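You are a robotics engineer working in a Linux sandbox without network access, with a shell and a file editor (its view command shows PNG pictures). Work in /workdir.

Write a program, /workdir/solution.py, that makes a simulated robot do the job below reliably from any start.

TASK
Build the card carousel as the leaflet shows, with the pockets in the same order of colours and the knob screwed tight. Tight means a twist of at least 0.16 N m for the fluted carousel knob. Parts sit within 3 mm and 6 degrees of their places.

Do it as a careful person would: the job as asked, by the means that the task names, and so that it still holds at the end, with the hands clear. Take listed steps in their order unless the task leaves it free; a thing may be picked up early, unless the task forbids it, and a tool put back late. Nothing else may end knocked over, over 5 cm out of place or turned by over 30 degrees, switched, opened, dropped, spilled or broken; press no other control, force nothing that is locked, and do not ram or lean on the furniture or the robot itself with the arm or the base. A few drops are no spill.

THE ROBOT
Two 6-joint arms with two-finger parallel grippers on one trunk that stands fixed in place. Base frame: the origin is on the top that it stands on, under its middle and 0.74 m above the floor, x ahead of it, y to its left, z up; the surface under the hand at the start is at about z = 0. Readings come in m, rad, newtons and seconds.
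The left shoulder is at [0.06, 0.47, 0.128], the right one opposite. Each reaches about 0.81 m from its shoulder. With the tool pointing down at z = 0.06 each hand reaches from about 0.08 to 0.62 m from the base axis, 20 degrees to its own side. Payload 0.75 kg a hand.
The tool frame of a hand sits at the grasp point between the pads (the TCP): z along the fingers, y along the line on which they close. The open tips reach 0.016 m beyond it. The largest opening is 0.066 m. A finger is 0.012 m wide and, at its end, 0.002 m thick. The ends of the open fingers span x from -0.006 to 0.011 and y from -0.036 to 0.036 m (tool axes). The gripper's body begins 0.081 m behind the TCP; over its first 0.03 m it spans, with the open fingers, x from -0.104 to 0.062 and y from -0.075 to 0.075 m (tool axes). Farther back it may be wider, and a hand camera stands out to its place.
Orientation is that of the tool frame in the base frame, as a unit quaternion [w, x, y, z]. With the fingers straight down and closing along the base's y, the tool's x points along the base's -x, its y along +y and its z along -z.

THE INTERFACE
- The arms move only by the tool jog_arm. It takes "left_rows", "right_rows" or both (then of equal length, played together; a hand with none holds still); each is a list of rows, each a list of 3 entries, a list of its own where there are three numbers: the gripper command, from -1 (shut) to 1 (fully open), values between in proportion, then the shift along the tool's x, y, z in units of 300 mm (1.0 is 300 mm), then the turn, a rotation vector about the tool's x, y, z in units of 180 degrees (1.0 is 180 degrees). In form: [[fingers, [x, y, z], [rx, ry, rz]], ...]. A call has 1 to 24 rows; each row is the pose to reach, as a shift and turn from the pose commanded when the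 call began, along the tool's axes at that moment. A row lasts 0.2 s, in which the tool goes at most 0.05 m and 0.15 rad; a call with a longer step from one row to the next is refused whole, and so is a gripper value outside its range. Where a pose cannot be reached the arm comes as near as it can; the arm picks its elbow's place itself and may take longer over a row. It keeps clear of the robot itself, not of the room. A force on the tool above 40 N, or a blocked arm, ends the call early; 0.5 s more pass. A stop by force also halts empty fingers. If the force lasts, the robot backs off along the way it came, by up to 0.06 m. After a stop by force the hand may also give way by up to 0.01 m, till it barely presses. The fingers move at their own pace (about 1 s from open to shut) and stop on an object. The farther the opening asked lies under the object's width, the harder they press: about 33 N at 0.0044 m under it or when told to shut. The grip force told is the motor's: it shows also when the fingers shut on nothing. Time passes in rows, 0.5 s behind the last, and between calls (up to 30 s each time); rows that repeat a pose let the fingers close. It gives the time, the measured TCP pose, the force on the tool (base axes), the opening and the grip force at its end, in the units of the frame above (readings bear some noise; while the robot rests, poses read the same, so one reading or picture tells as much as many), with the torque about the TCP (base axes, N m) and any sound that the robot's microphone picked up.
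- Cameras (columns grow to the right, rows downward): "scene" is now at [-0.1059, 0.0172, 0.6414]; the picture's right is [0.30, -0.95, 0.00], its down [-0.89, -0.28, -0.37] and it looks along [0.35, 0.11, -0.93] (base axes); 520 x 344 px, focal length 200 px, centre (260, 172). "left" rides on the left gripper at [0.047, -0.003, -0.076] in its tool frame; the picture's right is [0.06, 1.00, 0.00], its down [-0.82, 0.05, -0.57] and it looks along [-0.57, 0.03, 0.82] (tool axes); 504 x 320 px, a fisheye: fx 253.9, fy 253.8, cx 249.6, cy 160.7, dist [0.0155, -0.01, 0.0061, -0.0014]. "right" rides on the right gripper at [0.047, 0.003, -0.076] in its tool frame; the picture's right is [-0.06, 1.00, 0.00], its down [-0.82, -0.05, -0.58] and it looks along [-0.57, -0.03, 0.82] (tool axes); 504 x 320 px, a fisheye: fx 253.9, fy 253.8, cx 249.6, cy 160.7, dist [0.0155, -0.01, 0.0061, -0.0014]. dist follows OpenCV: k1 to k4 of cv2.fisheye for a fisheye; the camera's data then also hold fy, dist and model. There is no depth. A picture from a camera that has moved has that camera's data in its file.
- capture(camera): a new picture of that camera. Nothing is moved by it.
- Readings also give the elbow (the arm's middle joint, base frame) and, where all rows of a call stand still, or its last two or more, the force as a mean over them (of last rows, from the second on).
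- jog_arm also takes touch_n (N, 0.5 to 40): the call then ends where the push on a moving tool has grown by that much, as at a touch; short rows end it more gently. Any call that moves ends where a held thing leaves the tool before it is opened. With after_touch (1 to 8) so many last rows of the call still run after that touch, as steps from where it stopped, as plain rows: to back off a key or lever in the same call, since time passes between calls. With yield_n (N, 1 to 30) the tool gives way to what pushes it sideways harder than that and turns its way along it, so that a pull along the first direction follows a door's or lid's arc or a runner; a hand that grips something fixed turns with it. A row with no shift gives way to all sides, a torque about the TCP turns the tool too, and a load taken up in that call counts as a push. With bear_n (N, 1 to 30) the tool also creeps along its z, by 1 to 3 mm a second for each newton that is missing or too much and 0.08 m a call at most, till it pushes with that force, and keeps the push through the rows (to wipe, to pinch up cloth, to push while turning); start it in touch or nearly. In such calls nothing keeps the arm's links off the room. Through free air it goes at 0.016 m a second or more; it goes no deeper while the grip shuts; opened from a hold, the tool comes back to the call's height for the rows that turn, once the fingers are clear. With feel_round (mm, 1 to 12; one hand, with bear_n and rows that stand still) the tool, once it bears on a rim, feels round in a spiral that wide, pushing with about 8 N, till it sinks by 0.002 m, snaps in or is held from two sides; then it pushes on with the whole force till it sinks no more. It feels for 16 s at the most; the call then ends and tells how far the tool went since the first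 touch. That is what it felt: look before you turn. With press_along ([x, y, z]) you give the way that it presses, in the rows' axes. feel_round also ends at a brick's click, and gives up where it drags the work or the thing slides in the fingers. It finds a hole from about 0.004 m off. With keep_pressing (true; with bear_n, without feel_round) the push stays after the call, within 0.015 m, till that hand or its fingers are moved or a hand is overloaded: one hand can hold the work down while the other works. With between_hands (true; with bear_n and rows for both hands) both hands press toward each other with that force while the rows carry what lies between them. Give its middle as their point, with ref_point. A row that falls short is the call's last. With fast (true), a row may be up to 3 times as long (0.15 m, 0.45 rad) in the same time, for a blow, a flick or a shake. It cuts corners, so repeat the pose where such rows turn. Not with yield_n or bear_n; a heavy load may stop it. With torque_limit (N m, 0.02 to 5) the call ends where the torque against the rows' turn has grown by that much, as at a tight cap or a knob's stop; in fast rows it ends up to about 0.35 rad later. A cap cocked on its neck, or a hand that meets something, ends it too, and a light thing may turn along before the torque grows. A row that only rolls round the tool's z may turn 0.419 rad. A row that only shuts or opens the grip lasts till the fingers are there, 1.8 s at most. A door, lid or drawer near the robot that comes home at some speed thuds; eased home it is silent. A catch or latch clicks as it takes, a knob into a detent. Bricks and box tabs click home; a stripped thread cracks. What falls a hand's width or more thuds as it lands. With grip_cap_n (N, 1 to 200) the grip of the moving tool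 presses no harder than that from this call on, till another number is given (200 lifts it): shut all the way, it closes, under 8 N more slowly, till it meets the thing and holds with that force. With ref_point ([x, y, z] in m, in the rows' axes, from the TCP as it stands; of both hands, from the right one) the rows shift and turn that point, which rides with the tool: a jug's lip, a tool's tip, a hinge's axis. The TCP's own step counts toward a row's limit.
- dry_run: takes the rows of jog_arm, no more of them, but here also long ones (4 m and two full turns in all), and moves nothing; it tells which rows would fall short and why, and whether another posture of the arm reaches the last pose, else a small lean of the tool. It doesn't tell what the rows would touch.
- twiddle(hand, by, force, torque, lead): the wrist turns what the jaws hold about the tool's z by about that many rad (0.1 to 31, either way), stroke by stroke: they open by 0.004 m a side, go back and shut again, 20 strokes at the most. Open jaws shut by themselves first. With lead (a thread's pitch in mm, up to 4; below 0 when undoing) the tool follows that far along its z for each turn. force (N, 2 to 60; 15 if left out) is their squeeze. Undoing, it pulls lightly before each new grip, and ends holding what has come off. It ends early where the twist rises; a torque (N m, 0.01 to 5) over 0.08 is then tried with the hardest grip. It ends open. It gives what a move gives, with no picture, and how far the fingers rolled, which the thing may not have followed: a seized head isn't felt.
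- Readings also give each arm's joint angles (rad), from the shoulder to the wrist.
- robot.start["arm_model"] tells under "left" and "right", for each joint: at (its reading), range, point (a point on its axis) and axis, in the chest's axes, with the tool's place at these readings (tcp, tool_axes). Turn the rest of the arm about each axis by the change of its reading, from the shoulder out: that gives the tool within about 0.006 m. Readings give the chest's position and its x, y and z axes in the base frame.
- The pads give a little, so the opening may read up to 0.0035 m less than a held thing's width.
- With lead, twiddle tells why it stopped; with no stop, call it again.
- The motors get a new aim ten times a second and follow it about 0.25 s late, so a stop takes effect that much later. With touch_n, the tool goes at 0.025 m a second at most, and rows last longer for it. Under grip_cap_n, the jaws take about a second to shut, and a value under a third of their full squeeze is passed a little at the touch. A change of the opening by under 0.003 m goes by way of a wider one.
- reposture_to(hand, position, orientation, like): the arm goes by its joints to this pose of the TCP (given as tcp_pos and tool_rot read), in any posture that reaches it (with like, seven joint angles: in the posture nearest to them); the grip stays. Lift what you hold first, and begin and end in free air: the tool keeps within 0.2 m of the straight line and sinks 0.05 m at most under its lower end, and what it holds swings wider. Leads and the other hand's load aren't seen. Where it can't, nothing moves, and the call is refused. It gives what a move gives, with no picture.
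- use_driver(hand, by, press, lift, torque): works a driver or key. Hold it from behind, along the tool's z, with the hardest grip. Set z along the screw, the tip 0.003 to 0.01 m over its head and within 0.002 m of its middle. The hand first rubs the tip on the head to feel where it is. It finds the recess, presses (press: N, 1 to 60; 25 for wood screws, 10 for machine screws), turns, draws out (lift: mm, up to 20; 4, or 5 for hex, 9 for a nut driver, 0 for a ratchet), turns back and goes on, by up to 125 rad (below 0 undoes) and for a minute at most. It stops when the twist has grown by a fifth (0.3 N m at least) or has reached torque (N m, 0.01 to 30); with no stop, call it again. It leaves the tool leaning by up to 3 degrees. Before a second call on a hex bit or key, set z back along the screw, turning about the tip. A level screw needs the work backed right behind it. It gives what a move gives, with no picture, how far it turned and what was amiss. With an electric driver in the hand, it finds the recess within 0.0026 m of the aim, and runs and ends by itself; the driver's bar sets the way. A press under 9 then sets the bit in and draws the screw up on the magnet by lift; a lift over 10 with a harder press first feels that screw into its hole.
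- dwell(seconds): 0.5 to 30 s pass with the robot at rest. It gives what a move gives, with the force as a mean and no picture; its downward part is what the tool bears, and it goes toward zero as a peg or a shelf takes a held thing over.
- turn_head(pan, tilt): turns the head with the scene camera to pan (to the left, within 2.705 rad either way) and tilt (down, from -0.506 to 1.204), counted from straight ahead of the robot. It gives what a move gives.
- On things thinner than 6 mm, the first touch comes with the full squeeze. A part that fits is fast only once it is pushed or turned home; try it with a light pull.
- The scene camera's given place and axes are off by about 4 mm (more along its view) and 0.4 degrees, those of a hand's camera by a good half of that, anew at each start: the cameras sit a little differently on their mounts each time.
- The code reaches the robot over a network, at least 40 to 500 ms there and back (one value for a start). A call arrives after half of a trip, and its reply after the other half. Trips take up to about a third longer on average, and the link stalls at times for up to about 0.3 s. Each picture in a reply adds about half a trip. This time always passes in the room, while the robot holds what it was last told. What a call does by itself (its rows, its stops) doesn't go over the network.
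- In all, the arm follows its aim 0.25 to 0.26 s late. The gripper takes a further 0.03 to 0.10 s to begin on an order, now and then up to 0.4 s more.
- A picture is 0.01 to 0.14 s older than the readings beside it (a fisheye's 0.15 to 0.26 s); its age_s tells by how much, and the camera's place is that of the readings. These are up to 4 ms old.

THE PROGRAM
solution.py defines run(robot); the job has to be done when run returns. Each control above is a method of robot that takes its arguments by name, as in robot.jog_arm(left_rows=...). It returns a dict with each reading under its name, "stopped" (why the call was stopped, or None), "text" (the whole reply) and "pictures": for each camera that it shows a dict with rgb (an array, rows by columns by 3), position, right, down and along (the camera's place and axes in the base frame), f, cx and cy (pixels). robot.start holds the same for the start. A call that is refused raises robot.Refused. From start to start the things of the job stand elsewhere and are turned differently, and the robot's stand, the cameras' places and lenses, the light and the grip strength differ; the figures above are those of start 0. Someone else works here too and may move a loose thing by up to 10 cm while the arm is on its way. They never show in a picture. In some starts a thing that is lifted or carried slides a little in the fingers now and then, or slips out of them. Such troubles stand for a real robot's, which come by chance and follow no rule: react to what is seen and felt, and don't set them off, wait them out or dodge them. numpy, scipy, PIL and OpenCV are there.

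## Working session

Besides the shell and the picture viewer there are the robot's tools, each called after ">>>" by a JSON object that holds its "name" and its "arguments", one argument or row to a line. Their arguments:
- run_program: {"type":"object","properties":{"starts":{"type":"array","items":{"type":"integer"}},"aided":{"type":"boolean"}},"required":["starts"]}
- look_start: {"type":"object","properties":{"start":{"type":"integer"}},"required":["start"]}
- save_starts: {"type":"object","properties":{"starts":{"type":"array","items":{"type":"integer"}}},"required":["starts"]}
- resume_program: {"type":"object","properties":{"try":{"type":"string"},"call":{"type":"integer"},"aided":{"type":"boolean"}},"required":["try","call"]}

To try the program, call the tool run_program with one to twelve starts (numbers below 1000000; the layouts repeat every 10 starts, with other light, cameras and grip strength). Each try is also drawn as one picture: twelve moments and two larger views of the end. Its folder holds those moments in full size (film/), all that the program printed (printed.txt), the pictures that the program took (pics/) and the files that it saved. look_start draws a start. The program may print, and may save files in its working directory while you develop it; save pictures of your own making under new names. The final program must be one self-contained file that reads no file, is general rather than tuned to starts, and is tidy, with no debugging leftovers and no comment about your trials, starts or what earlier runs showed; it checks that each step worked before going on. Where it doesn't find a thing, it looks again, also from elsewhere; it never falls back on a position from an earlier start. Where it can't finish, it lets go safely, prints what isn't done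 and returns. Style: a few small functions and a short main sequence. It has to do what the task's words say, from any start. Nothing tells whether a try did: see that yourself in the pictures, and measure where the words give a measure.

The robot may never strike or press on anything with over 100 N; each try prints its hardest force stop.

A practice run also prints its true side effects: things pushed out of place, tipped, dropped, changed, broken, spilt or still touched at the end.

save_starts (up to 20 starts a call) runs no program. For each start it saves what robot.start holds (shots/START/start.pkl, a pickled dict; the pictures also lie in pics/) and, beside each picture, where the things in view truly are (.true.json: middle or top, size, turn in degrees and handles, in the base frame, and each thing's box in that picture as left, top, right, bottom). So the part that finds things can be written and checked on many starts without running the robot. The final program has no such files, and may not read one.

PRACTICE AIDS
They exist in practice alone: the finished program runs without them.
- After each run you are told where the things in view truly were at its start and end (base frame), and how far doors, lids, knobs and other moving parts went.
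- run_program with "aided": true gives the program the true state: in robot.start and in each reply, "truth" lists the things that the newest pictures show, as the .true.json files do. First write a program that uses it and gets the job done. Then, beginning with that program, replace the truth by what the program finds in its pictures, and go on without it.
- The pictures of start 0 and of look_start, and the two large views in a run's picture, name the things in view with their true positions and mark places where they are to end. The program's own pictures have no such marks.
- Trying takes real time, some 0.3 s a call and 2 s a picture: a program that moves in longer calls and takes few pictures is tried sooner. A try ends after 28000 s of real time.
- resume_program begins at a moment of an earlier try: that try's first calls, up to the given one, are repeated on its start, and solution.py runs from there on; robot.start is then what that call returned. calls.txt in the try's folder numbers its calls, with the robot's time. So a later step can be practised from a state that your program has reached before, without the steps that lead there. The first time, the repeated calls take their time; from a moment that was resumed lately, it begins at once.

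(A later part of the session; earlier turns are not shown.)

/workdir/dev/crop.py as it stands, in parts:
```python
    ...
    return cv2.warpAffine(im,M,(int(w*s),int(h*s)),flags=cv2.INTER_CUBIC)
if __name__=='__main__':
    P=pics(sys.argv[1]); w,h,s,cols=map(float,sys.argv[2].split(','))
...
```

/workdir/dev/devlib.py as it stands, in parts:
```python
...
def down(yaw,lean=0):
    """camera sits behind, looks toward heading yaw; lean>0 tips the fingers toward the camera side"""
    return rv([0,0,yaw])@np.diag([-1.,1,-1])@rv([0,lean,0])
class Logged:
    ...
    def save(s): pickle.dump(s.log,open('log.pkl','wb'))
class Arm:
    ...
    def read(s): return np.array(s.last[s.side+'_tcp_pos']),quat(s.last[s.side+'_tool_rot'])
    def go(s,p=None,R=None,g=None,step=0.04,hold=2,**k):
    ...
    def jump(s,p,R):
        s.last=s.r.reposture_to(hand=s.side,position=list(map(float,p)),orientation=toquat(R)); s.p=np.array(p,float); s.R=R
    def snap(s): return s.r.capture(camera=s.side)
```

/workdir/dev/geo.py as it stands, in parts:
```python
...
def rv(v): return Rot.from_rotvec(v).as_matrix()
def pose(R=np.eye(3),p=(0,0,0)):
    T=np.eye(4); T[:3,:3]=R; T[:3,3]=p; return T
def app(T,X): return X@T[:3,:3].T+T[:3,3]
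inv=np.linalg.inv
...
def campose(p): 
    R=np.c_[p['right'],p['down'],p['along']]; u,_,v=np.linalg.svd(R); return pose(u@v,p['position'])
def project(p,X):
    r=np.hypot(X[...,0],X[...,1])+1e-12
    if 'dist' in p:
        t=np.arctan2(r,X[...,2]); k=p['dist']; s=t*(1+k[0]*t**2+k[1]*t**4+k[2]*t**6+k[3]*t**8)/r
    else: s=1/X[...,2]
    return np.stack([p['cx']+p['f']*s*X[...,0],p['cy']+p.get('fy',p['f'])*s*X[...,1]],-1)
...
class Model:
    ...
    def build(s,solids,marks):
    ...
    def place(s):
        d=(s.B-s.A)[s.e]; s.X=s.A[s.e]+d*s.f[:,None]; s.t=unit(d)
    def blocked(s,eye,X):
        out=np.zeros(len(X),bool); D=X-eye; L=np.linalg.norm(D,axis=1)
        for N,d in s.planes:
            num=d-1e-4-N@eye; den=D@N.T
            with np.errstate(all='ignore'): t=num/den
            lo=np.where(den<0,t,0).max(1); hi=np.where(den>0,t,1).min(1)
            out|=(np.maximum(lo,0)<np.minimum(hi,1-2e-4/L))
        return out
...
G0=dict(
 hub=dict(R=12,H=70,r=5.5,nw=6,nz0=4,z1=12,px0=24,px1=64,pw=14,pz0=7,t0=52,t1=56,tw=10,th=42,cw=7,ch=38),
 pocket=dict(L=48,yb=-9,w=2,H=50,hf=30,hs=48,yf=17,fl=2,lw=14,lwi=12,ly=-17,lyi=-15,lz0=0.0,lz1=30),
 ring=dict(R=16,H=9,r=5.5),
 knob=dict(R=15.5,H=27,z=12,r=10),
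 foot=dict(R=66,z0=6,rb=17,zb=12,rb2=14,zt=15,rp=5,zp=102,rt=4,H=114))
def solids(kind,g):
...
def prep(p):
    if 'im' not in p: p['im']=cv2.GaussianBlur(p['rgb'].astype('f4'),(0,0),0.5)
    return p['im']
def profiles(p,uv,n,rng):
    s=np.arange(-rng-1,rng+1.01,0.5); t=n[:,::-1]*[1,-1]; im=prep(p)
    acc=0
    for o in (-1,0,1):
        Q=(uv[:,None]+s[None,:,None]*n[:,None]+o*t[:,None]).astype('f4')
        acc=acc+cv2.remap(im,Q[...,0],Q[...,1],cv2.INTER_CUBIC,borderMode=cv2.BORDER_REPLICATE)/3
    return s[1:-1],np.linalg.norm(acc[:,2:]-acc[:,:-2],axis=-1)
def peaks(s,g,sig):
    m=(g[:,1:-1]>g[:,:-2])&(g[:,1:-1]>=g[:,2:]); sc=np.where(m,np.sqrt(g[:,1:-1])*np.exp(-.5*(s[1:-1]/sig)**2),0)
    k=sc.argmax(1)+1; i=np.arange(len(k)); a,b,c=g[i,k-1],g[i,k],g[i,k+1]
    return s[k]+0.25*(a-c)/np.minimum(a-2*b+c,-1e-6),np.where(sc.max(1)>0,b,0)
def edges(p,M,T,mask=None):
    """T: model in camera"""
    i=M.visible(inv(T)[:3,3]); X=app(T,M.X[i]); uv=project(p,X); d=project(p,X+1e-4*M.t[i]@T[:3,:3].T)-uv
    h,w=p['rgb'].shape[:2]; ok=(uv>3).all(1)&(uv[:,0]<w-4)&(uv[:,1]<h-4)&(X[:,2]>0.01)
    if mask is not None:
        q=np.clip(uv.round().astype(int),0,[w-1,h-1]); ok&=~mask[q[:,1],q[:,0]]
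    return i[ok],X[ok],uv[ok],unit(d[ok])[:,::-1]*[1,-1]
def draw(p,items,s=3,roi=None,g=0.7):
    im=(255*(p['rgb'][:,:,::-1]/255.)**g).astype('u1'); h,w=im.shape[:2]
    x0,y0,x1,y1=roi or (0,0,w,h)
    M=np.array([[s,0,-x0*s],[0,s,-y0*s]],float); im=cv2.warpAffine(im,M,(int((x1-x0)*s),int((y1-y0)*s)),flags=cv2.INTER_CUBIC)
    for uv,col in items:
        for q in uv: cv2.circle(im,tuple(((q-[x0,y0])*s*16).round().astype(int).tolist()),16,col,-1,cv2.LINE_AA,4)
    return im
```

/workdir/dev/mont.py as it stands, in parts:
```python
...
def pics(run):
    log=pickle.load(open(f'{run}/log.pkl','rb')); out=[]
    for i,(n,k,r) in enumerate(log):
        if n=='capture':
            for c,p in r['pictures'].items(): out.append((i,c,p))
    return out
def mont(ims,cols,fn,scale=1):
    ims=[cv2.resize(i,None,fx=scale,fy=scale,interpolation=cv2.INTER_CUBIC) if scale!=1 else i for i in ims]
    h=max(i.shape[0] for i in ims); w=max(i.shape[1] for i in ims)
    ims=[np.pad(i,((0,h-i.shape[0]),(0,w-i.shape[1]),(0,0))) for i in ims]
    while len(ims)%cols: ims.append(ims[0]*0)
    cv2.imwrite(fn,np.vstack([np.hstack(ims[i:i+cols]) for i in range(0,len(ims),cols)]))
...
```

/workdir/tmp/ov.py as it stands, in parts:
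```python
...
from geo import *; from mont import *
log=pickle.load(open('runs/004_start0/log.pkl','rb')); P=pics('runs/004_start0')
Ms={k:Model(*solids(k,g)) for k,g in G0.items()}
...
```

View /workdir/tmp/m.png

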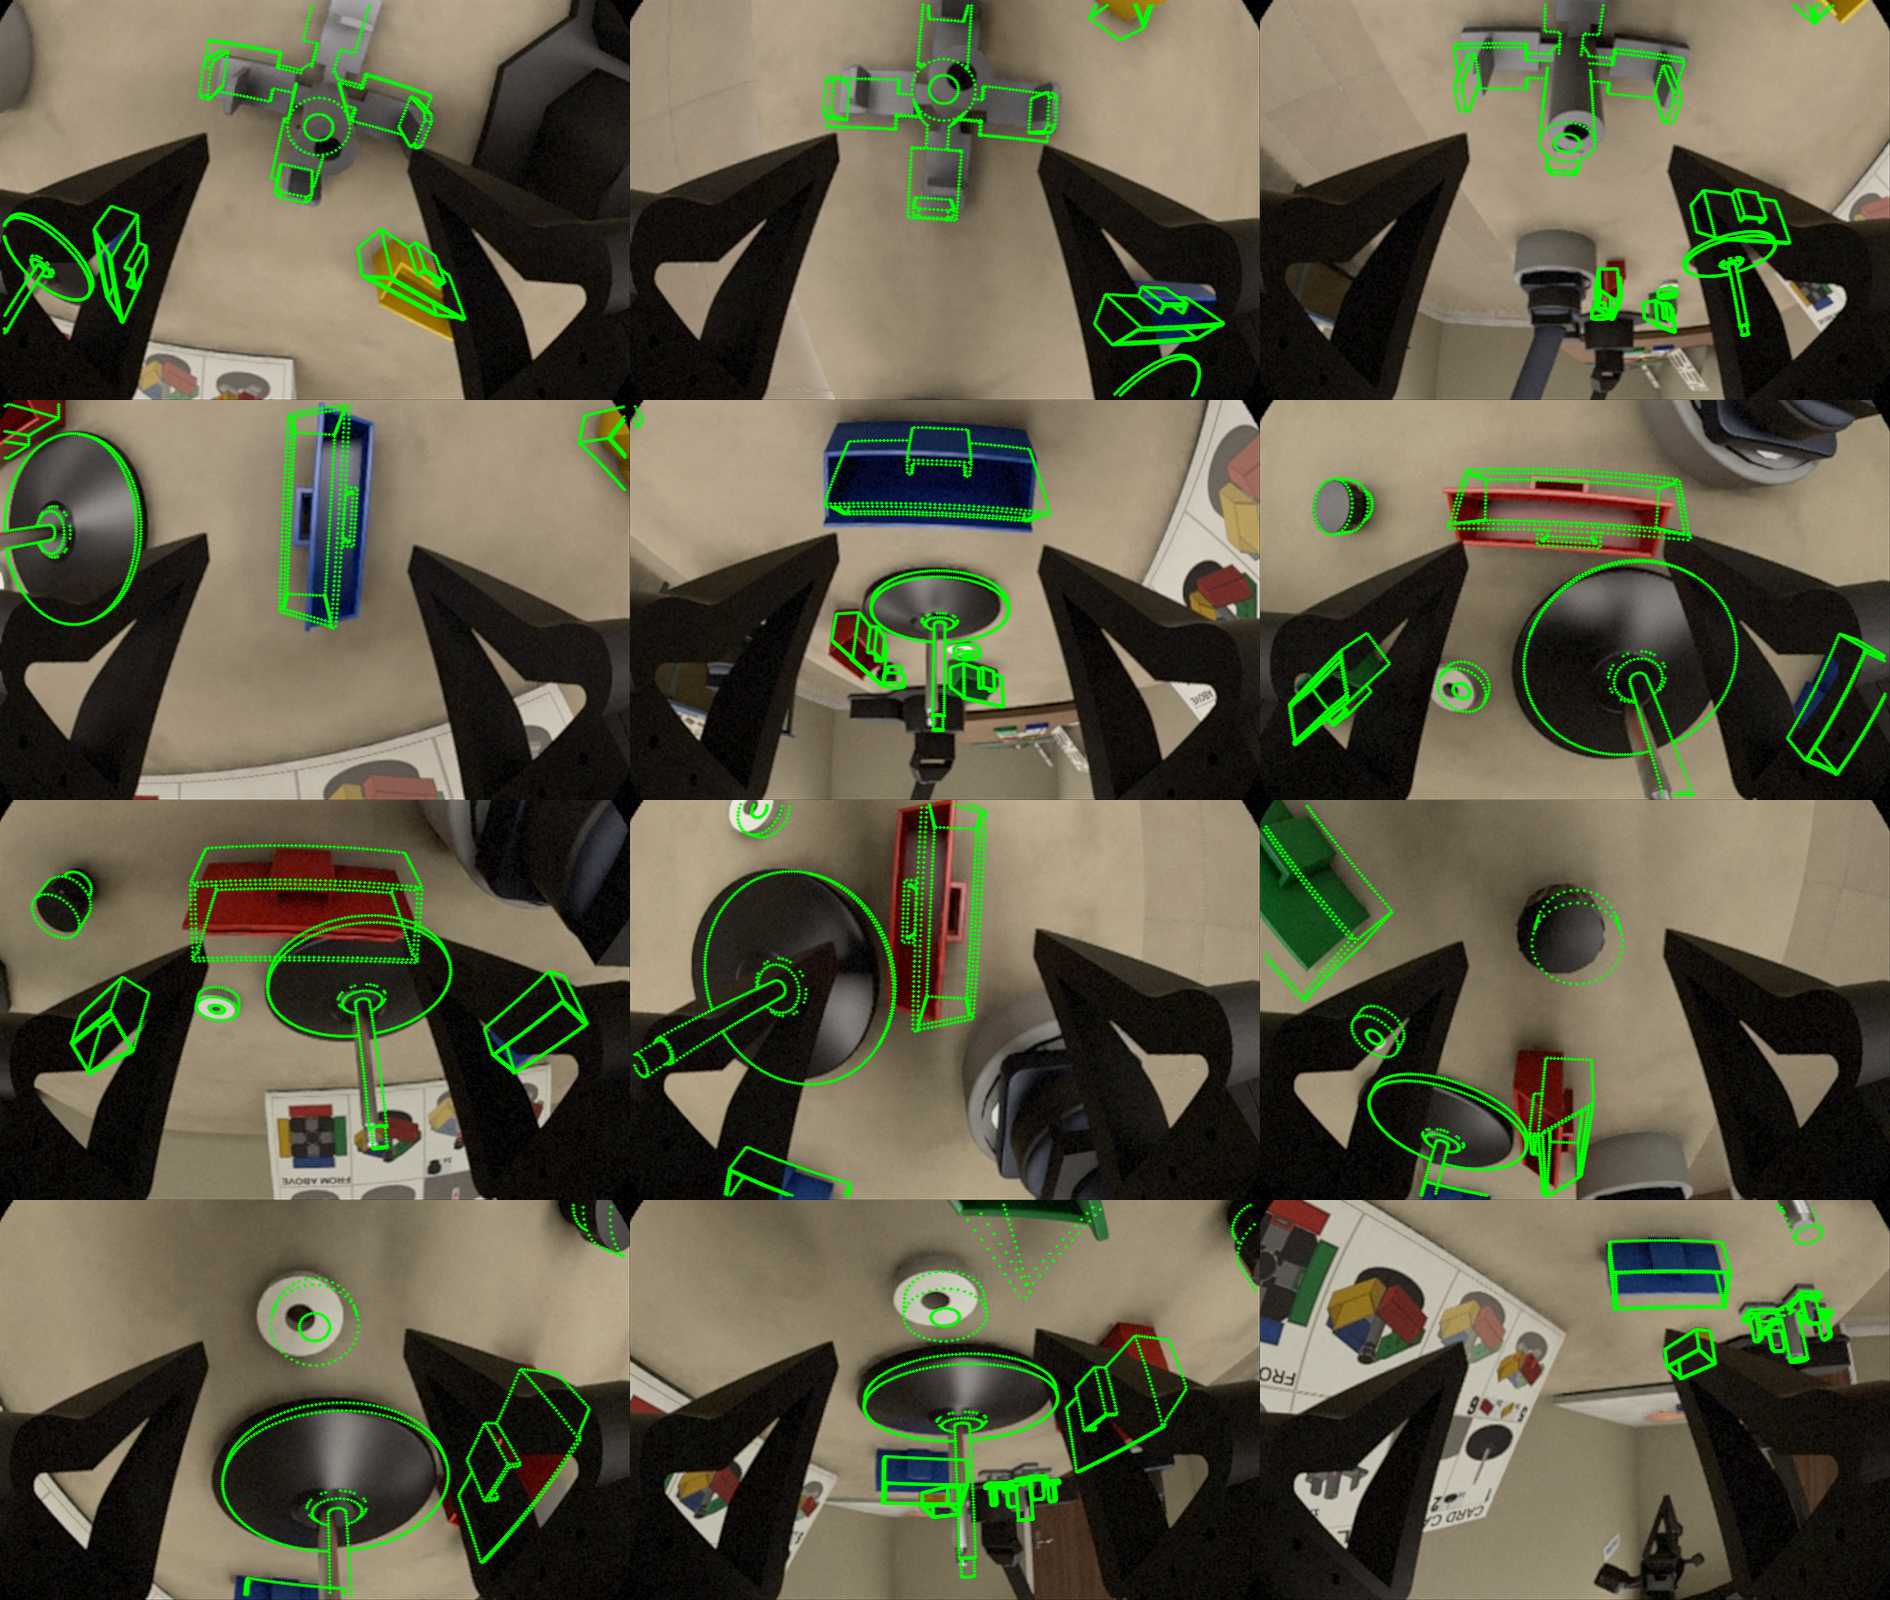

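```bash
cd /workdir; cat > dev/ba.py <<'E'
import sys,copy; sys.path.insert(0,'dev')
from geo import *; from mont import *
def kind(n): return [k for k in G0 if k in n][0] if 'leaflet' not in n else None
def twist(x,c=np.zeros(3)):
    R=rv(x[3:]); return pose(R,x[:3]+c-R@c)
def jac(p,X,n):
    uv=project(p,X); return np.stack([((project(p,X+e*1e-6)-uv)*n).sum(1)/1e-6 for e in np.eye(3)],1)
def load(run):
    log=pickle.load(open(run+'/log.pkl','rb')); P=pics(run); views=[]; objs={}
    masks={}
    for c in ('left','right'):
        ims=[p['rgb'].max(2) for i,cc,p in P if cc==c]
        if ims: masks[c]=cv2.dilate((np.percentile(ims,80,axis=0)<45).astype('u1'),np.ones((9,9),'u1'))>0
    for i,c,p in P:
        if c=='scene': continue
        ob=[]
        for t in log[i][2]['truth']:
            k=kind(t['name'])
            if k:
                key=(run,t['name'],tuple(t['centre'])); ob.append(key)
                T=pose(rv([0,0,np.radians(t['yaw']+(180 if k=='pocket' else 0))]),[*t['centre'][:2],0])
                objs.setdefault(key,dict(k=k,T=T,T0=T.copy()))
        last=[r for n,k,r in log[:i] if 't' in r][-1]
        views.append(dict(p=p,C=campose(p),C0=campose(p),ob=ob,mask=masks[c],side=c,read=last,run=run,call=i))
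    return views,objs
def gather(v,objs,Ms,far=0.42):
    out=[]
    for key in v['ob']:
        o=objs[key]; T=inv(v['C'])@o['T']
        if np.linalg.norm(T[:3,3])>far: continue
        i,X,uv,n=edges(v['p'],Ms[o['k']],T,v['mask']); ok=np.ones(len(i),bool)
        if not len(i): continue
        for k2 in v['ob']:
            if k2!=key:
                T2=inv(objs[k2]['T'])@v['C']; ok&=~Ms[objs[k2]['k']].blocked(T2[:3,3],app(T2,X))
        if ok.sum(): out.append((key,i[ok],X[ok],uv[ok],n[ok]))
    return out
def coarse(v,objs,Ms):
    p=v['p']; g=gather(v,objs,Ms,0.3); uv=np.vstack([a[3] for a in g])[::2]; n=np.vstack([a[4] for a in g])[::2]; X=np.vstack([a[2] for a in g])[::2]
    im=cv2.GaussianBlur(prep(p),(0,0),1.2); gx=cv2.Sobel(im,-1,1,0)/8; gy=cv2.Sobel(im,-1,0,1)/8; gx[v['mask']]=0; gy[v['mask']]=0
    best=(-1,)
    for c in np.radians([-3,0,3]):
      for a in np.radians(np.arange(-6,6.1,.5)):
        for b in np.radians(np.arange(-6,6.1,.5)):
            q=np.clip(project(p,X@rv([a,b,c]).T).round().astype(int),0,[503,319])
            s=np.sqrt(np.linalg.norm(gx[q[:,1],q[:,0]]*n[:,:1]+gy[q[:,1],q[:,0]]*n[:,1:],axis=1)).sum()
            if s>best[0]: best=(s,a,b,c)
    v['C']=v['C']@pose(rv(best[1:]).T)
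def bundle(views,objs,G,sched,free=True,fixed=()):
    names=[(k,n) for k in G for n in G[k] if (k,n) not in fixed]; keys=list(objs)
    for sig,geo in sched:
        Ms={k:Model(*solids(k,g)) for k,g in G.items()}; dX={}
        for k,n in names if geo else []:
            m=copy.copy(Ms[k]); m.build(*solids(k,{**G[k],n:G[k][n]+0.01})); m.place(); dX[k,n]=(m.X-Ms[k].X)/0.01
        nv,no=6*len(views),3*len(keys); N=nv+no+len(names); H=np.zeros((N,N)); b=np.zeros(N); res=[]
        for a,v in enumerate(views):
            for key,i,X,uv,n in gather(v,objs,Ms):
                o=objs[key]; T=inv(v['C'])@o['T']; r,g=peaks(*profiles(v['p'],uv,n,int(3*sig+1)),sig)
                w=np.minimum(g/20,1)**2/(1+(r/(sig*0.5))**2)**2/0.5**2; Jc=jac(v['p'],X,n); Jo=Jc@T[:3,:3]; Xo=Ms[o['k']].X[i]
                J=np.zeros((len(i),N)); J[:,6*a:6*a+6]=-np.c_[Jc,np.cross(X,Jc)]; j=nv+3*keys.index(key); J[:,j:j+3]=np.c_[Jo[:,:2],np.cross(Xo,Jo)[:,2]]
                for m,nm in enumerate(names):
                    if geo and nm[0]==o['k']: J[:,nv+no+m]=(Jo*dX[nm][i]).sum(1)
                H+=J.T@(J*w[:,None]); b+=J.T@(w*r); res.append(r[g>15])
        def prior(j,e,s): H[j,j]+=1/s**2; b[j]+=e/s**2
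        for a,v in enumerate(views):
            D=inv(v['C'])@v['C0']; e=np.r_[D[:3,3],Rot.from_matrix(D[:3,:3]).as_rotvec()]
            for m in range(6): prior(6*a+m,e[m],[0.004,0.03][m>2]*(0.3 if sig>2 else 1))
        for a,key in enumerate(keys):
            D=inv(objs[key]['T'])@objs[key]['T0']
            for m,e in enumerate([D[0,3],D[1,3],np.arctan2(D[1,0],D[0,0])]): prior(nv+3*a+m,e,[0.0001,0.0001,0.002][m])
        for m,(k,n) in enumerate(names): prior(nv+no+m,0,0.3 if (k,n) not in [('hub','px1'),('pocket','L'),('foot','R')] else 0.002)
        x=np.linalg.solve(H,b)
        for a,v in enumerate(views): v['C']=v['C']@twist(x[6*a:6*a+6])
        for a,key in enumerate(keys): d=x[nv+3*a:][:3]; objs[key]['T']=objs[key]['T']@twist(np.array([d[0],d[1],0,0,0,d[2]]))
        for m,(k,n) in enumerate(names): G[k][n]+=x[nv+no+m]
        print(sig,geo,np.median(np.abs(np.concatenate(res))).round(3),end='; ')
    print(); return Ms
if __name__=='__main__':
    views,objs=load('runs/004_start0'); G=copy.deepcopy(G0); Ms={k:Model(*solids(k,g)) for k,g in G.items()}
    views=views[:23]
    for v in views: coarse(v,objs,Ms)
    Ms=bundle(views,objs,G,[(4,0)]*3+[(3,0)]*3+[(3,1)]*6+[(2,1)]*6+[(1.2,1)]*6,fixed=[('hub','px1'),('pocket','L'),('foot','R'),('pocket','lz0')])
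    for k in G: print(k,{n:round(float(x),2) for n,x in G[k].items()})
    pickle.dump((views,objs,G),open('tmp/ba.pkl','wb'))
    ims=[]
    for j,(x,y) in {0:(260,80),3:(250,70),5:(255,70),6:(270,100),8:(240,80),12:(240,100),13:(240,80),15:(200,75),19:(240,100),20:(245,100),22:(260,220),16:(220,90)}.items():
        v=views[j]; ims.append(draw(v['p'],[(a[3],(0,255,0)) for a in gather(v,objs,Ms)],3,(x-105,y-75,x+105,y+75)))
    mont(ims,3,'tmp/m.png')
E
time python3 dev/ba.py
```

```text
4 0 1.456; 4 0 1.156; 4 0 1.028; 3 0 0.833; 3 0 0.758; 3 0 0.708; 3 1 0.674; 3 1 0.584; 3 1 0.54; 3 1 0.515; 3 1 0.47; 3 1 0.43; 2 1 0.37; 2 1 0.345; 2 1 0.336; 2 1 0.334; 2 1 0.328; 2 1 0.329; 1.2 1 0.311; 1.2 1 0.305; 1.2 1 0.3; 1.2 1 0.3; 1.2 1 0.295; 1.2 1 0.292; 
hub {'R': 11.75, 'H': 69.14, 'r': 5.33, 'nw': 5.74, 'nz0': 7.02, 'z1': 6.76, 'px0': 20.44, 'px1': 64.0, 'pw': 12.45, 'pz0': 6.65, 't0': 49.59, 't1': 54.7, 'tw': 9.44, 'th': 38.92, 'cw': 5.93, 'ch': 35.43}
pocket {'L': 48.0, 'yb': -9.01, 'w': 2.06, 'H': 48.93, 'hf': 27.81, 'hs': 44.76, 'yf': 16.8, 'fl': 0.84, 'lw': 13.41, 'lwi': 11.58, 'ly': -17.08, 'lyi': -14.74, 'lz0': 0.0, 'lz1': 32.09}
ring {'R': 16.06, 'H': 7.57, 'r': 5.43}
knob {'R': 15.32, 'H': 26.71, 'z': 12.69, 'r': 10.82}
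foot {'R': 66.0, 'z0': 8.76, 'rb': 17.7, 'zb': 13.16, 'rb2': 13.53, 'zt': 12.94, 'rp': 4.96, 'zp': 101.67, 'rt': 3.11, 'H': 113.47}
real	0m37.331s
user	0m57.647s
sys	0m2.066s
```

View /workdir/tmp/m.png

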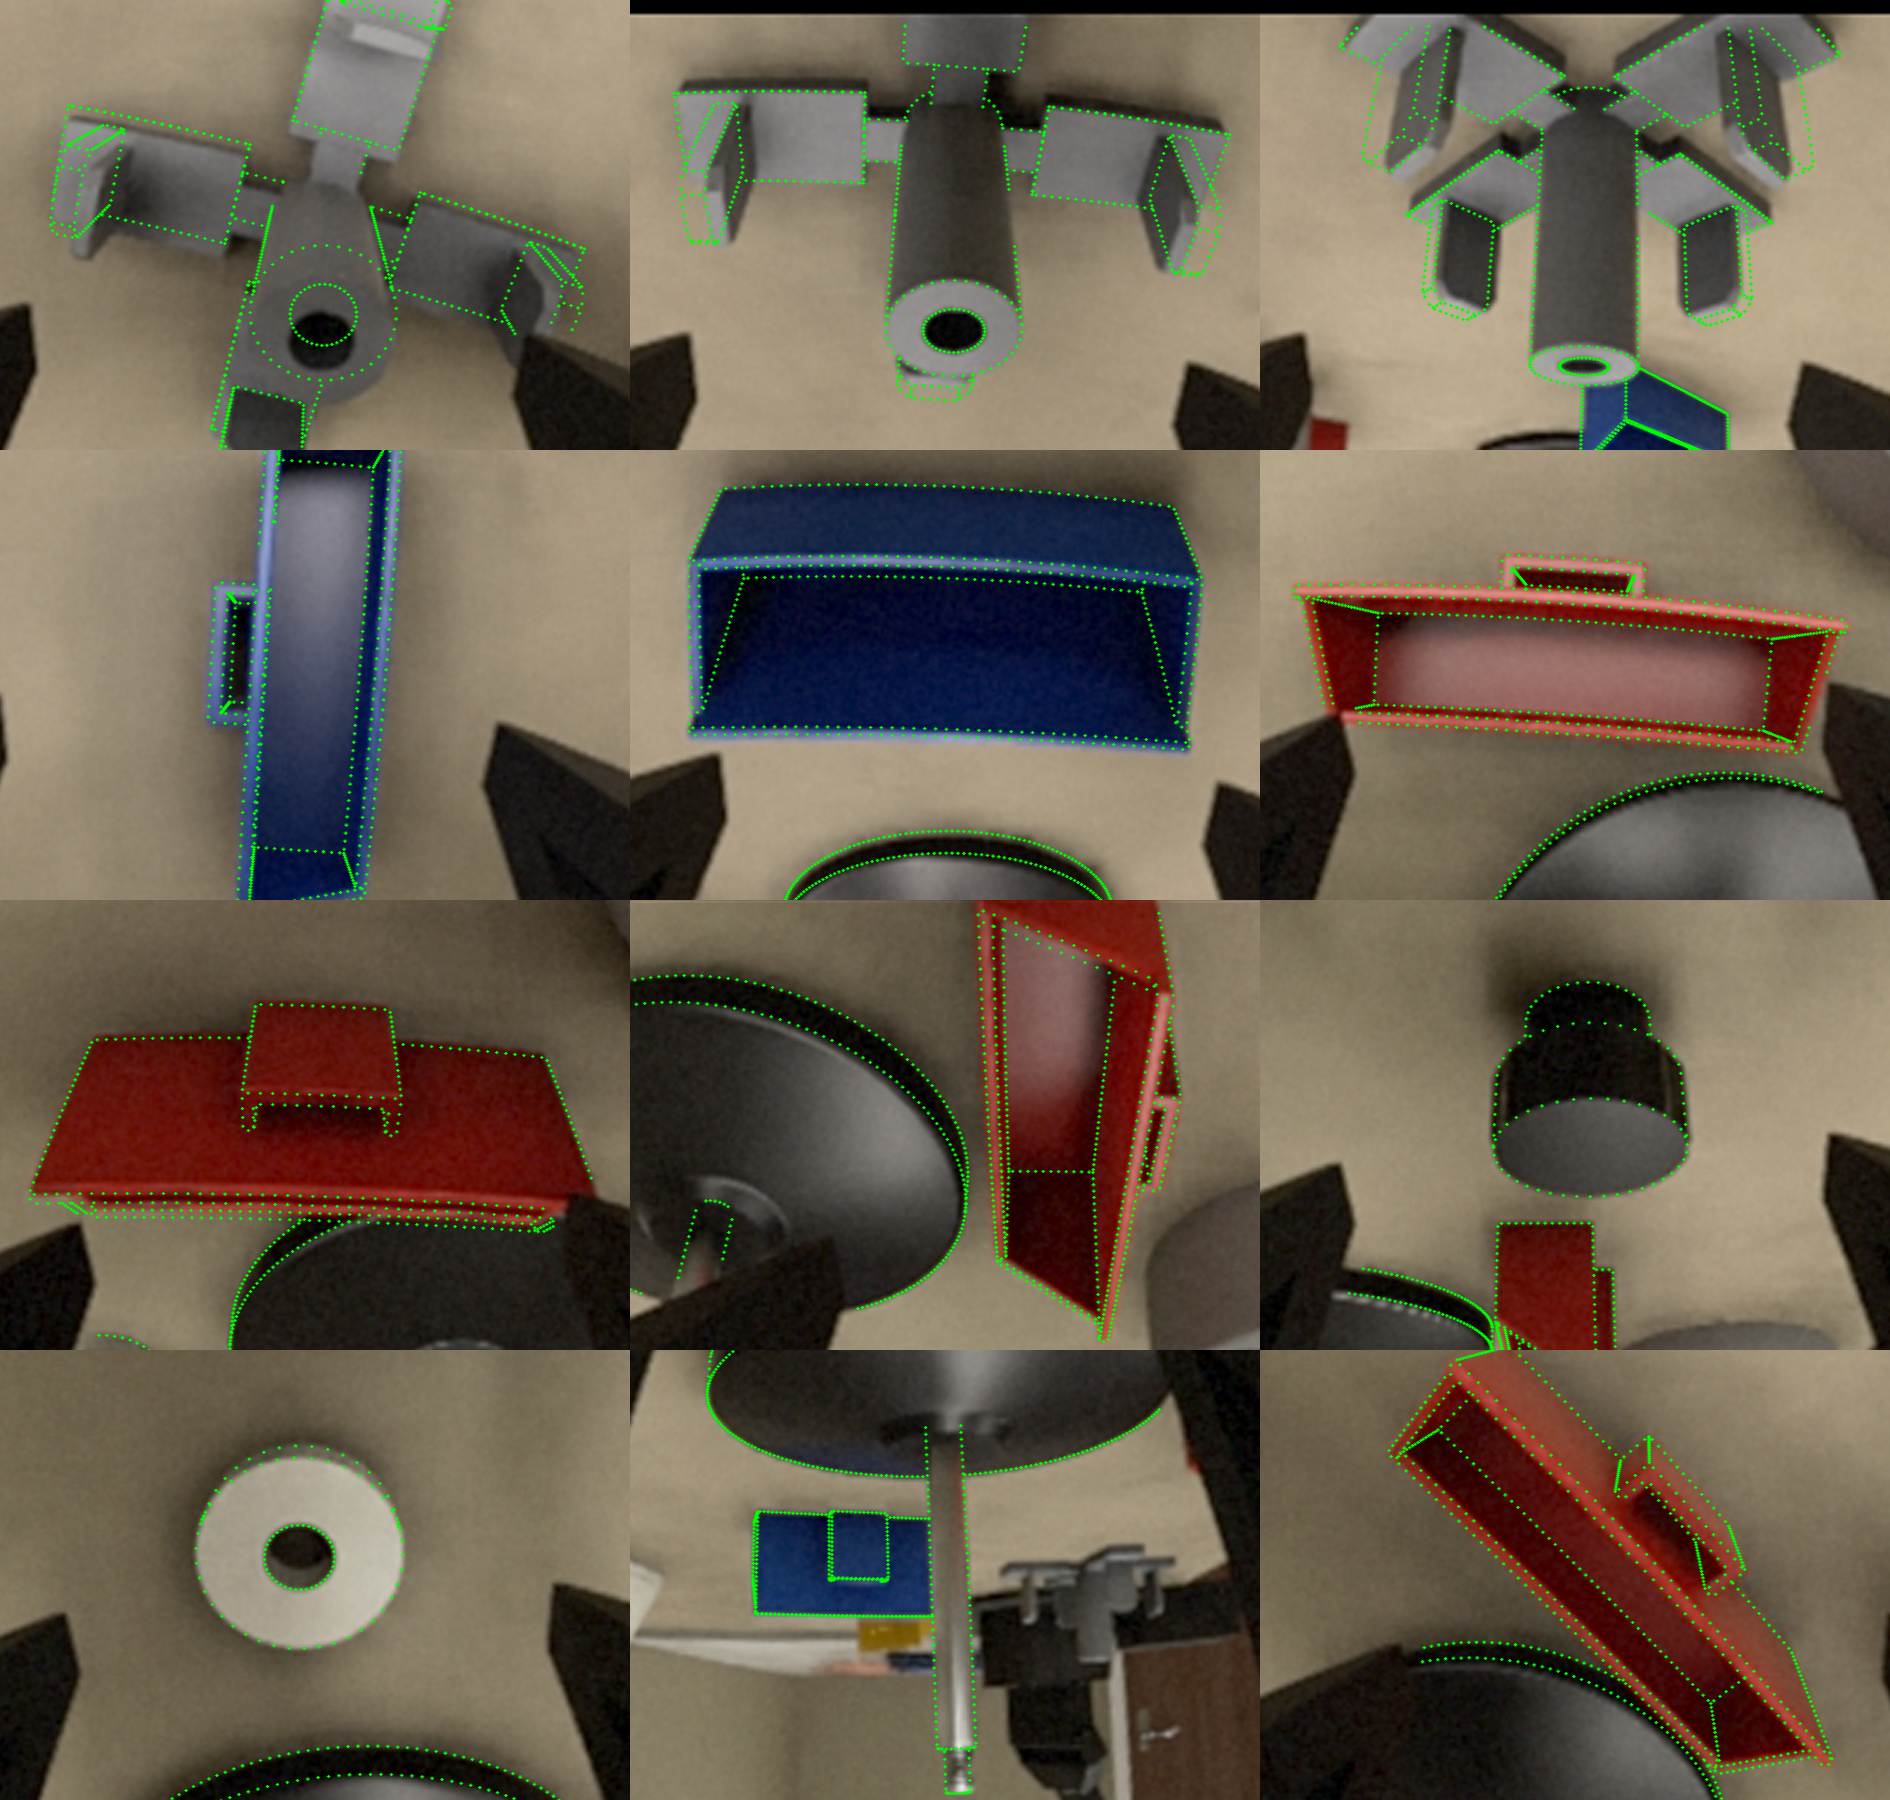

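```bash
cd /workdir; cat > tmp/ba2.py <<'E'
import sys; sys.path.insert(0,'dev')
from ba import *
views,objs,G=pickle.load(open('tmp/ba.pkl','rb'))
G['hub'].update(H=70,nw=6,nz0=0,z1=6,px0=21,pw=12.5,pz0=0,t0=47,t1=51,tw=10,th=37,cw=7,ch=33)
G['foot'].update(z0=9,rb=17,zb=16,rb2=14,zt=20,rt=3.5)
G['pocket'].update(H=50,hf=28.5,hs=46,fl=2)
G['ring']['H']=8.5
Ms={k:Model(*solids(k,g)) for k,g in G.items()}
for v in views[:6]: v['C']=v['C0'].copy(); coarse(v,objs,Ms)
fx=[('hub','px1'),('pocket','L'),('foot','R'),('pocket','lz0'),('hub','nz0'),('hub','pz0'),('hub','H'),('pocket','H'),('pocket','fl'),('foot','H')]
Ms=bundle(views,objs,G,[(3,0)]*5+[(3,1)]*5+[(2,1)]*6+[(1.2,1)]*6,fixed=fx)
for k in G: print(k,{n:round(float(x),2) for n,x in G[k].items()})
pickle.dump((views,objs,G),open('tmp/ba2.pkl','wb'))
ims=[]
for j,(x,y) in {0:(260,80),1:(260,80),2:(255,90),3:(250,70),4:(250,70),5:(255,70),7:(250,240),8:(240,200),21:(260,240)}.items():
    v=views[j]; ims.append(draw(v['p'],[(a[3],(0,255,0)) for a in gather(v,objs,Ms)],3,(x-105,y-75,x+105,y+75)))
mont(ims,3,'tmp/m.png')
np.set_printoptions(precision=1,suppress=True,linewidth=200)
for v in views:
    s=v['side']; r=v['read']; q=r[s+'_tool_rot']; Tr=pose(Rot.from_quat(q[1:]+q[:1]).as_matrix(),r[s+'_tcp_pos'])
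    X=inv(Tr)@v['C0']; Tt=v['C']@inv(X); h=np.arctan2(Tr[1,3]-(0.47 if s=='left' else -0.47),Tr[0,3]-0.06); Rz=rv([0,0,h])
    print(s,'dp(rad,tan,z)',Rz.T@(Tt-Tr)[:3,3]*1000,'dr',Rz.T@np.degrees(Rot.from_matrix(Tt[:3,:3]@Tr[:3,:3].T).as_rotvec()),'dr tool',np.degrees(Rot.from_matrix(Tr[:3,:3].T@Tt[:3,:3]).as_rotvec()),np.array(r[s+'_joint angles'])[[0,1,3,4,5,6]])
E
python3 tmp/ba2.py
```

```text
3 0 0.62; 3 0 0.513; 3 0 0.47; 3 0 0.438; 3 0 0.415; 3 1 0.405; 3 1 0.383; 3 1 0.375; 3 1 0.368; 3 1 0.362; 2 1 0.344; 2 1 0.332; 2 1 0.324; 2 1 0.317; 2 1 0.314; 2 1 0.314; 1.2 1 0.305; 1.2 1 0.302; 1.2 1 0.295; 1.2 1 0.294; 1.2 1 0.292; 1.2 1 0.29; 
hub {'R': 11.79, 'H': 70.0, 'r': 5.33, 'nw': 5.67, 'nz0': 0.0, 'z1': 7.31, 'px0': 20.42, 'px1': 64.0, 'pw': 12.47, 'pz0': 0.0, 't0': 46.17, 't1': 49.61, 'tw': 9.7, 'th': 39.1, 'cw': 6.98, 'ch': 34.83}
pocket {'L': 48.0, 'yb': -8.66, 'w': 2.1, 'H': 50.0, 'hf': 27.65, 'hs': 44.58, 'yf': 17.16, 'fl': 2.0, 'lw': 13.31, 'lwi': 10.75, 'ly': -16.79, 'lyi': -14.16, 'lz0': 0.0, 'lz1': 33.47}
ring {'R': 16.04, 'H': 8.04, 'r': 5.43}
knob {'R': 15.35, 'H': 26.94, 'z': 12.94, 'r': 10.72}
foot {'R': 66.0, 'z0': 9.2, 'rb': 18.88, 'zb': 15.93, 'rb2': 16.14, 'zt': 21.43, 'rp': 4.95, 'zp': 102.12, 'rt': 3.38, 'H': 113.47}
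left dp(rad,tan,z) [ 3.2 -6.7 -2.8] dr [-0.9 -1.6  0.1] dr tool [ 1.6  0.9 -0.1] [ 1.6 -0.4  2.4 -0.   1.2  1.6]
left dp(rad,tan,z) [ 2.7 -5.2 -4. ] dr [-0.3 -1.7  0.4] dr tool [ 1.3 -1.1  0.1] [ 1.3 -0.1  2.2  0.2  1.4  0.5]
left dp(rad,tan,z) [ 2.8 -5.8 -5.3] dr [-0.8 -1.5  0.1] dr tool [ 0.6 -1.6  0.2] [ 1.7 -0.   2.1 -0.   1.5 -0.1]
left dp(rad,tan,z) [ 4.7 -4.5 -0.4] dr [-0.2 -1.6  0.2] dr tool [-0.1 -1.6 -0.2] [ 1.5 -0.8  2.7  0.1  1.  -0.3]
left dp(rad,tan,z) [ 4.6 -5.8 -3. ] dr [-0.5 -1.6 -0. ] dr tool [-1.  -1.3 -0. ] [ 1.6 -0.4  2.4 -0.   1.2 -0.9]
left dp(rad,tan,z) [-0.6 -8.1 -6.4] dr [-1.3  1.4 -0.7] dr tool [0.5 1.9 0.5] [ 2.9 -0.7  2.8 -0.8  1.4  2.1]
left dp(rad,tan,z) [ 0.9 -3.4 -3. ] dr [-0.6 -1.7  0.5] dr tool [ 1.8 -0.6  0.1] [1.1 0.4 1.5 0.2 1.5 0.7]
left dp(rad,tan,z) [ 1.3 -3.7 -3.9] dr [-0.8 -1.6 -0.3] dr tool [-0.4 -1.7  0.1] [ 1.3  0.4  1.4 -0.2  1.6 -0.5]
left dp(rad,tan,z) [1.9 0.6 0.3] dr [ 0.5 -1.7  1.2] dr tool [-1.8 -0.9 -0.4] [ 1.  -0.   2.1  0.5  0.8 -1.2]
left dp(rad,tan,z) [ 1.7 -3.6 -2.7] dr [-0.1 -1.8  0.1] dr tool [ 0.4 -1.8 -0.2] [ 1.2  0.2  1.8 -0.   1.2  0.1]
left dp(rad,tan,z) [ 2.7 -3.5 -2.1] dr [-0.6 -2.   0.1] dr tool [-1.9 -0.9 -0.1] [ 1.2  0.2  1.8 -0.   1.2 -1.4]
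left dp(rad,tan,z) [-1.3  4.4 -3.8] dr [ 1.8 -0.2  2.1] dr tool [-2.5  1.2  0. ] [ 0.6  0.   2.4  1.4  0.9 -2.3]
right dp(rad,tan,z) [4.8 1.5 6.3] dr [ 1.4 -1.2  1.4] dr tool [-0.7  1.4 -1.7] [1.3 0.2 1.9 0.4 1.2 1.2]
right dp(rad,tan,z) [2.5 2.8 2.7] dr [0.7 1.  0.9] dr tool [ 0.6  0.7 -1.2] [ 1.8  0.2  1.9 -0.4  1.2  2. ]
right dp(rad,tan,z) [-1.1  5.8  2.5] dr [ 1.6 -0.8  1.5] dr tool [-1.  -0.8 -1.9] [ 1.6  0.4  1.5 -0.   1.5 -0. ]
right dp(rad,tan,z) [-1.4  2.7  3.7] dr [ 0.6 -0.8  1.1] dr tool [-1.1 -0.8 -0.6] [ 1.6 -0.2  2.4  0.   0.4 -0. ]
right dp(rad,tan,z) [2.3 3.9 5.5] dr [ 1.6 -0.4  1.3] dr tool [-1.5  0.8 -1.3] [ 1.6  0.1  1.9 -0.   1.1  0.8]
right dp(rad,tan,z) [1.6 5.2 4.5] dr [ 1.8 -0.3  1.2] dr tool [-1.8 -0.2 -1.1] [ 1.6 -0.2  2.4 -0.   0.9  0.1]
right dp(rad,tan,z) [3.8 5.4 0.7] dr [3.2 3.  1.2] dr tool [-2.4  3.2 -2.4] [1.6 0.1 2.1 0.  1.3 0. ]
right dp(rad,tan,z) [0.5 2.1 3.8] dr [ 0.2 -0.2  0.5] dr tool [-0.5 -0.2 -0.3] [ 1.7 -0.6  2.9 -0.4  0.3  0.5]
right dp(rad,tan,z) [-0.1  4.1  3. ] dr [ 1.6 -0.3  1. ] dr tool [-1.4 -0.8 -1. ] [ 1.2  0.1  2.2 -0.   0.9 -0.3]
right dp(rad,tan,z) [-0.1  5.2  3.3] dr [2.4 0.1 0.7] dr tool [-1.8 -0.7 -1.5] [ 1.3  0.4  1.8 -0.1  1.4 -0.2]
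right dp(rad,tan,z) [1.7 3.1 3.5] dr [ 1.  -1.4  1.1] dr tool [-0.9 -1.7 -0.7] [ 1.  -0.2  2.6  0.8  0.4 -1.2]
```

View /workdir/tmp/m.png

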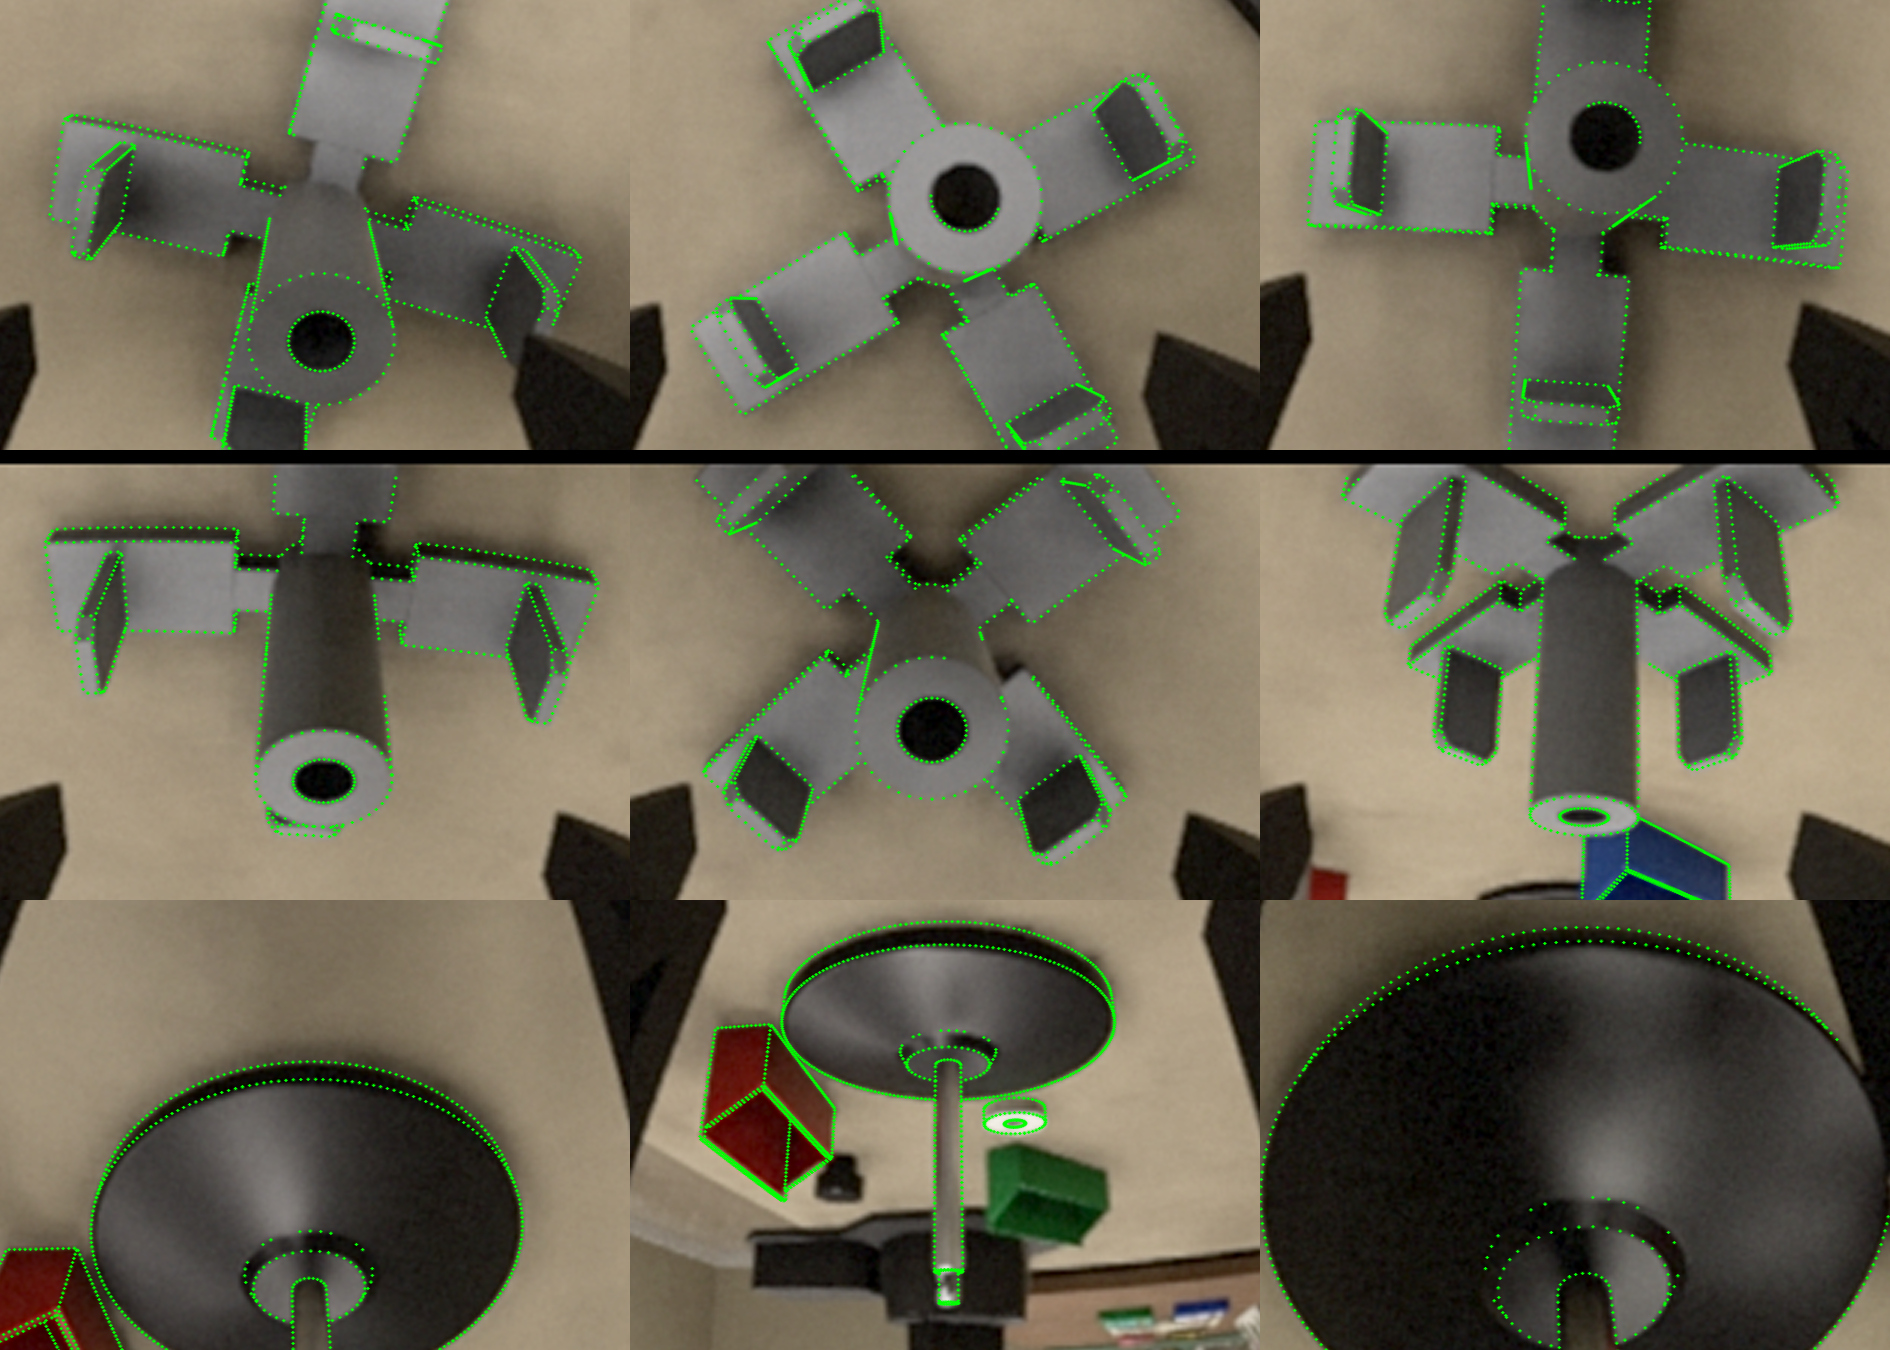

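```bash
cd /workdir; cat > solution.py <<'E'
import sys; sys.path.insert(0,'/workdir/dev')
from devlib import *
def run(robot):
    robot=Logged(robot)
    T={t['name'].split()[0]:np.array(t['centre']) for t in robot.start['truth']}
    L,Rr=Arm(robot,'left'),Arm(robot,'right')
    try:
        Rr.go([0.25,-0.35,0.26])
        R=down(np.radians(-45),np.radians(10)); P=T['grey']+[-0.015,0.015,0.075]
        L.go([*P[:2],0.2],R); L.jump(P+[0,0,0.06],R); L.go(P,R)
        def show(tag):
            a,b=L.read(); print(tag,'t',L.last['t'],'err mm',((a-L.p)*1000).round(1),'deg',np.degrees(Rot.from_matrix(b@L.R.T).as_rotvec()).round(2),'F',L.last['left_wrist_force'],L.last['left_torque'],L.last['left_joint angles'])
        for ax in range(6):
            for sg in (1,-1):
                d=np.zeros(6); d[ax]=sg
                L.go(P+0.025*d[:3],rv(0.15*d[3:])@R,hold=1); L.go(P,R,hold=3); show(f'from {ax} {sg}'); L.snap()
        for s in (1,2,4,8,16):
            L.last=robot.dwell(seconds=s); show(f'dwell {s}')
        L.snap()
        for ax in range(3):
            for st in (1,1,1,1,2,2,-1,-1,-2,-2,-2):
                d=np.zeros(3); d[ax]=st/1000
                L.go(L.p+d,hold=2); show(f'step {ax} {st} at {((L.p-P)*1000).round()}')
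            L.snap()
        for yaw in (-135,-90,0,45):
            for lean in (0,20):
                R=down(np.radians(yaw),np.radians(lean)); L.go(T['grey']+[0,0,0.08]-R[:,2]*0.02+R[:,0]*0.02,R,hold=3); show(f'{yaw} {lean}'); L.snap()
        L.go([0.2,0.1,0.22],down(0))
        for g in (1,-1):
          for yaw in (0,-90):
            L.go([0.2,0.08,0.2],down(np.radians(yaw)),g=g)
            Rr.go([0.2,-0.2,0.25],down(np.radians(90),np.radians(-30)));Rr.go([0.2,-0.1,0.2],down(np.radians(90),np.radians(-55)),hold=4); Rr.snap(); L.snap()
            Rr.go([0.2,-0.2,0.25],down(np.radians(90),np.radians(-30)))
    finally:
        robot.save()
E
```

```text
(no output)
```

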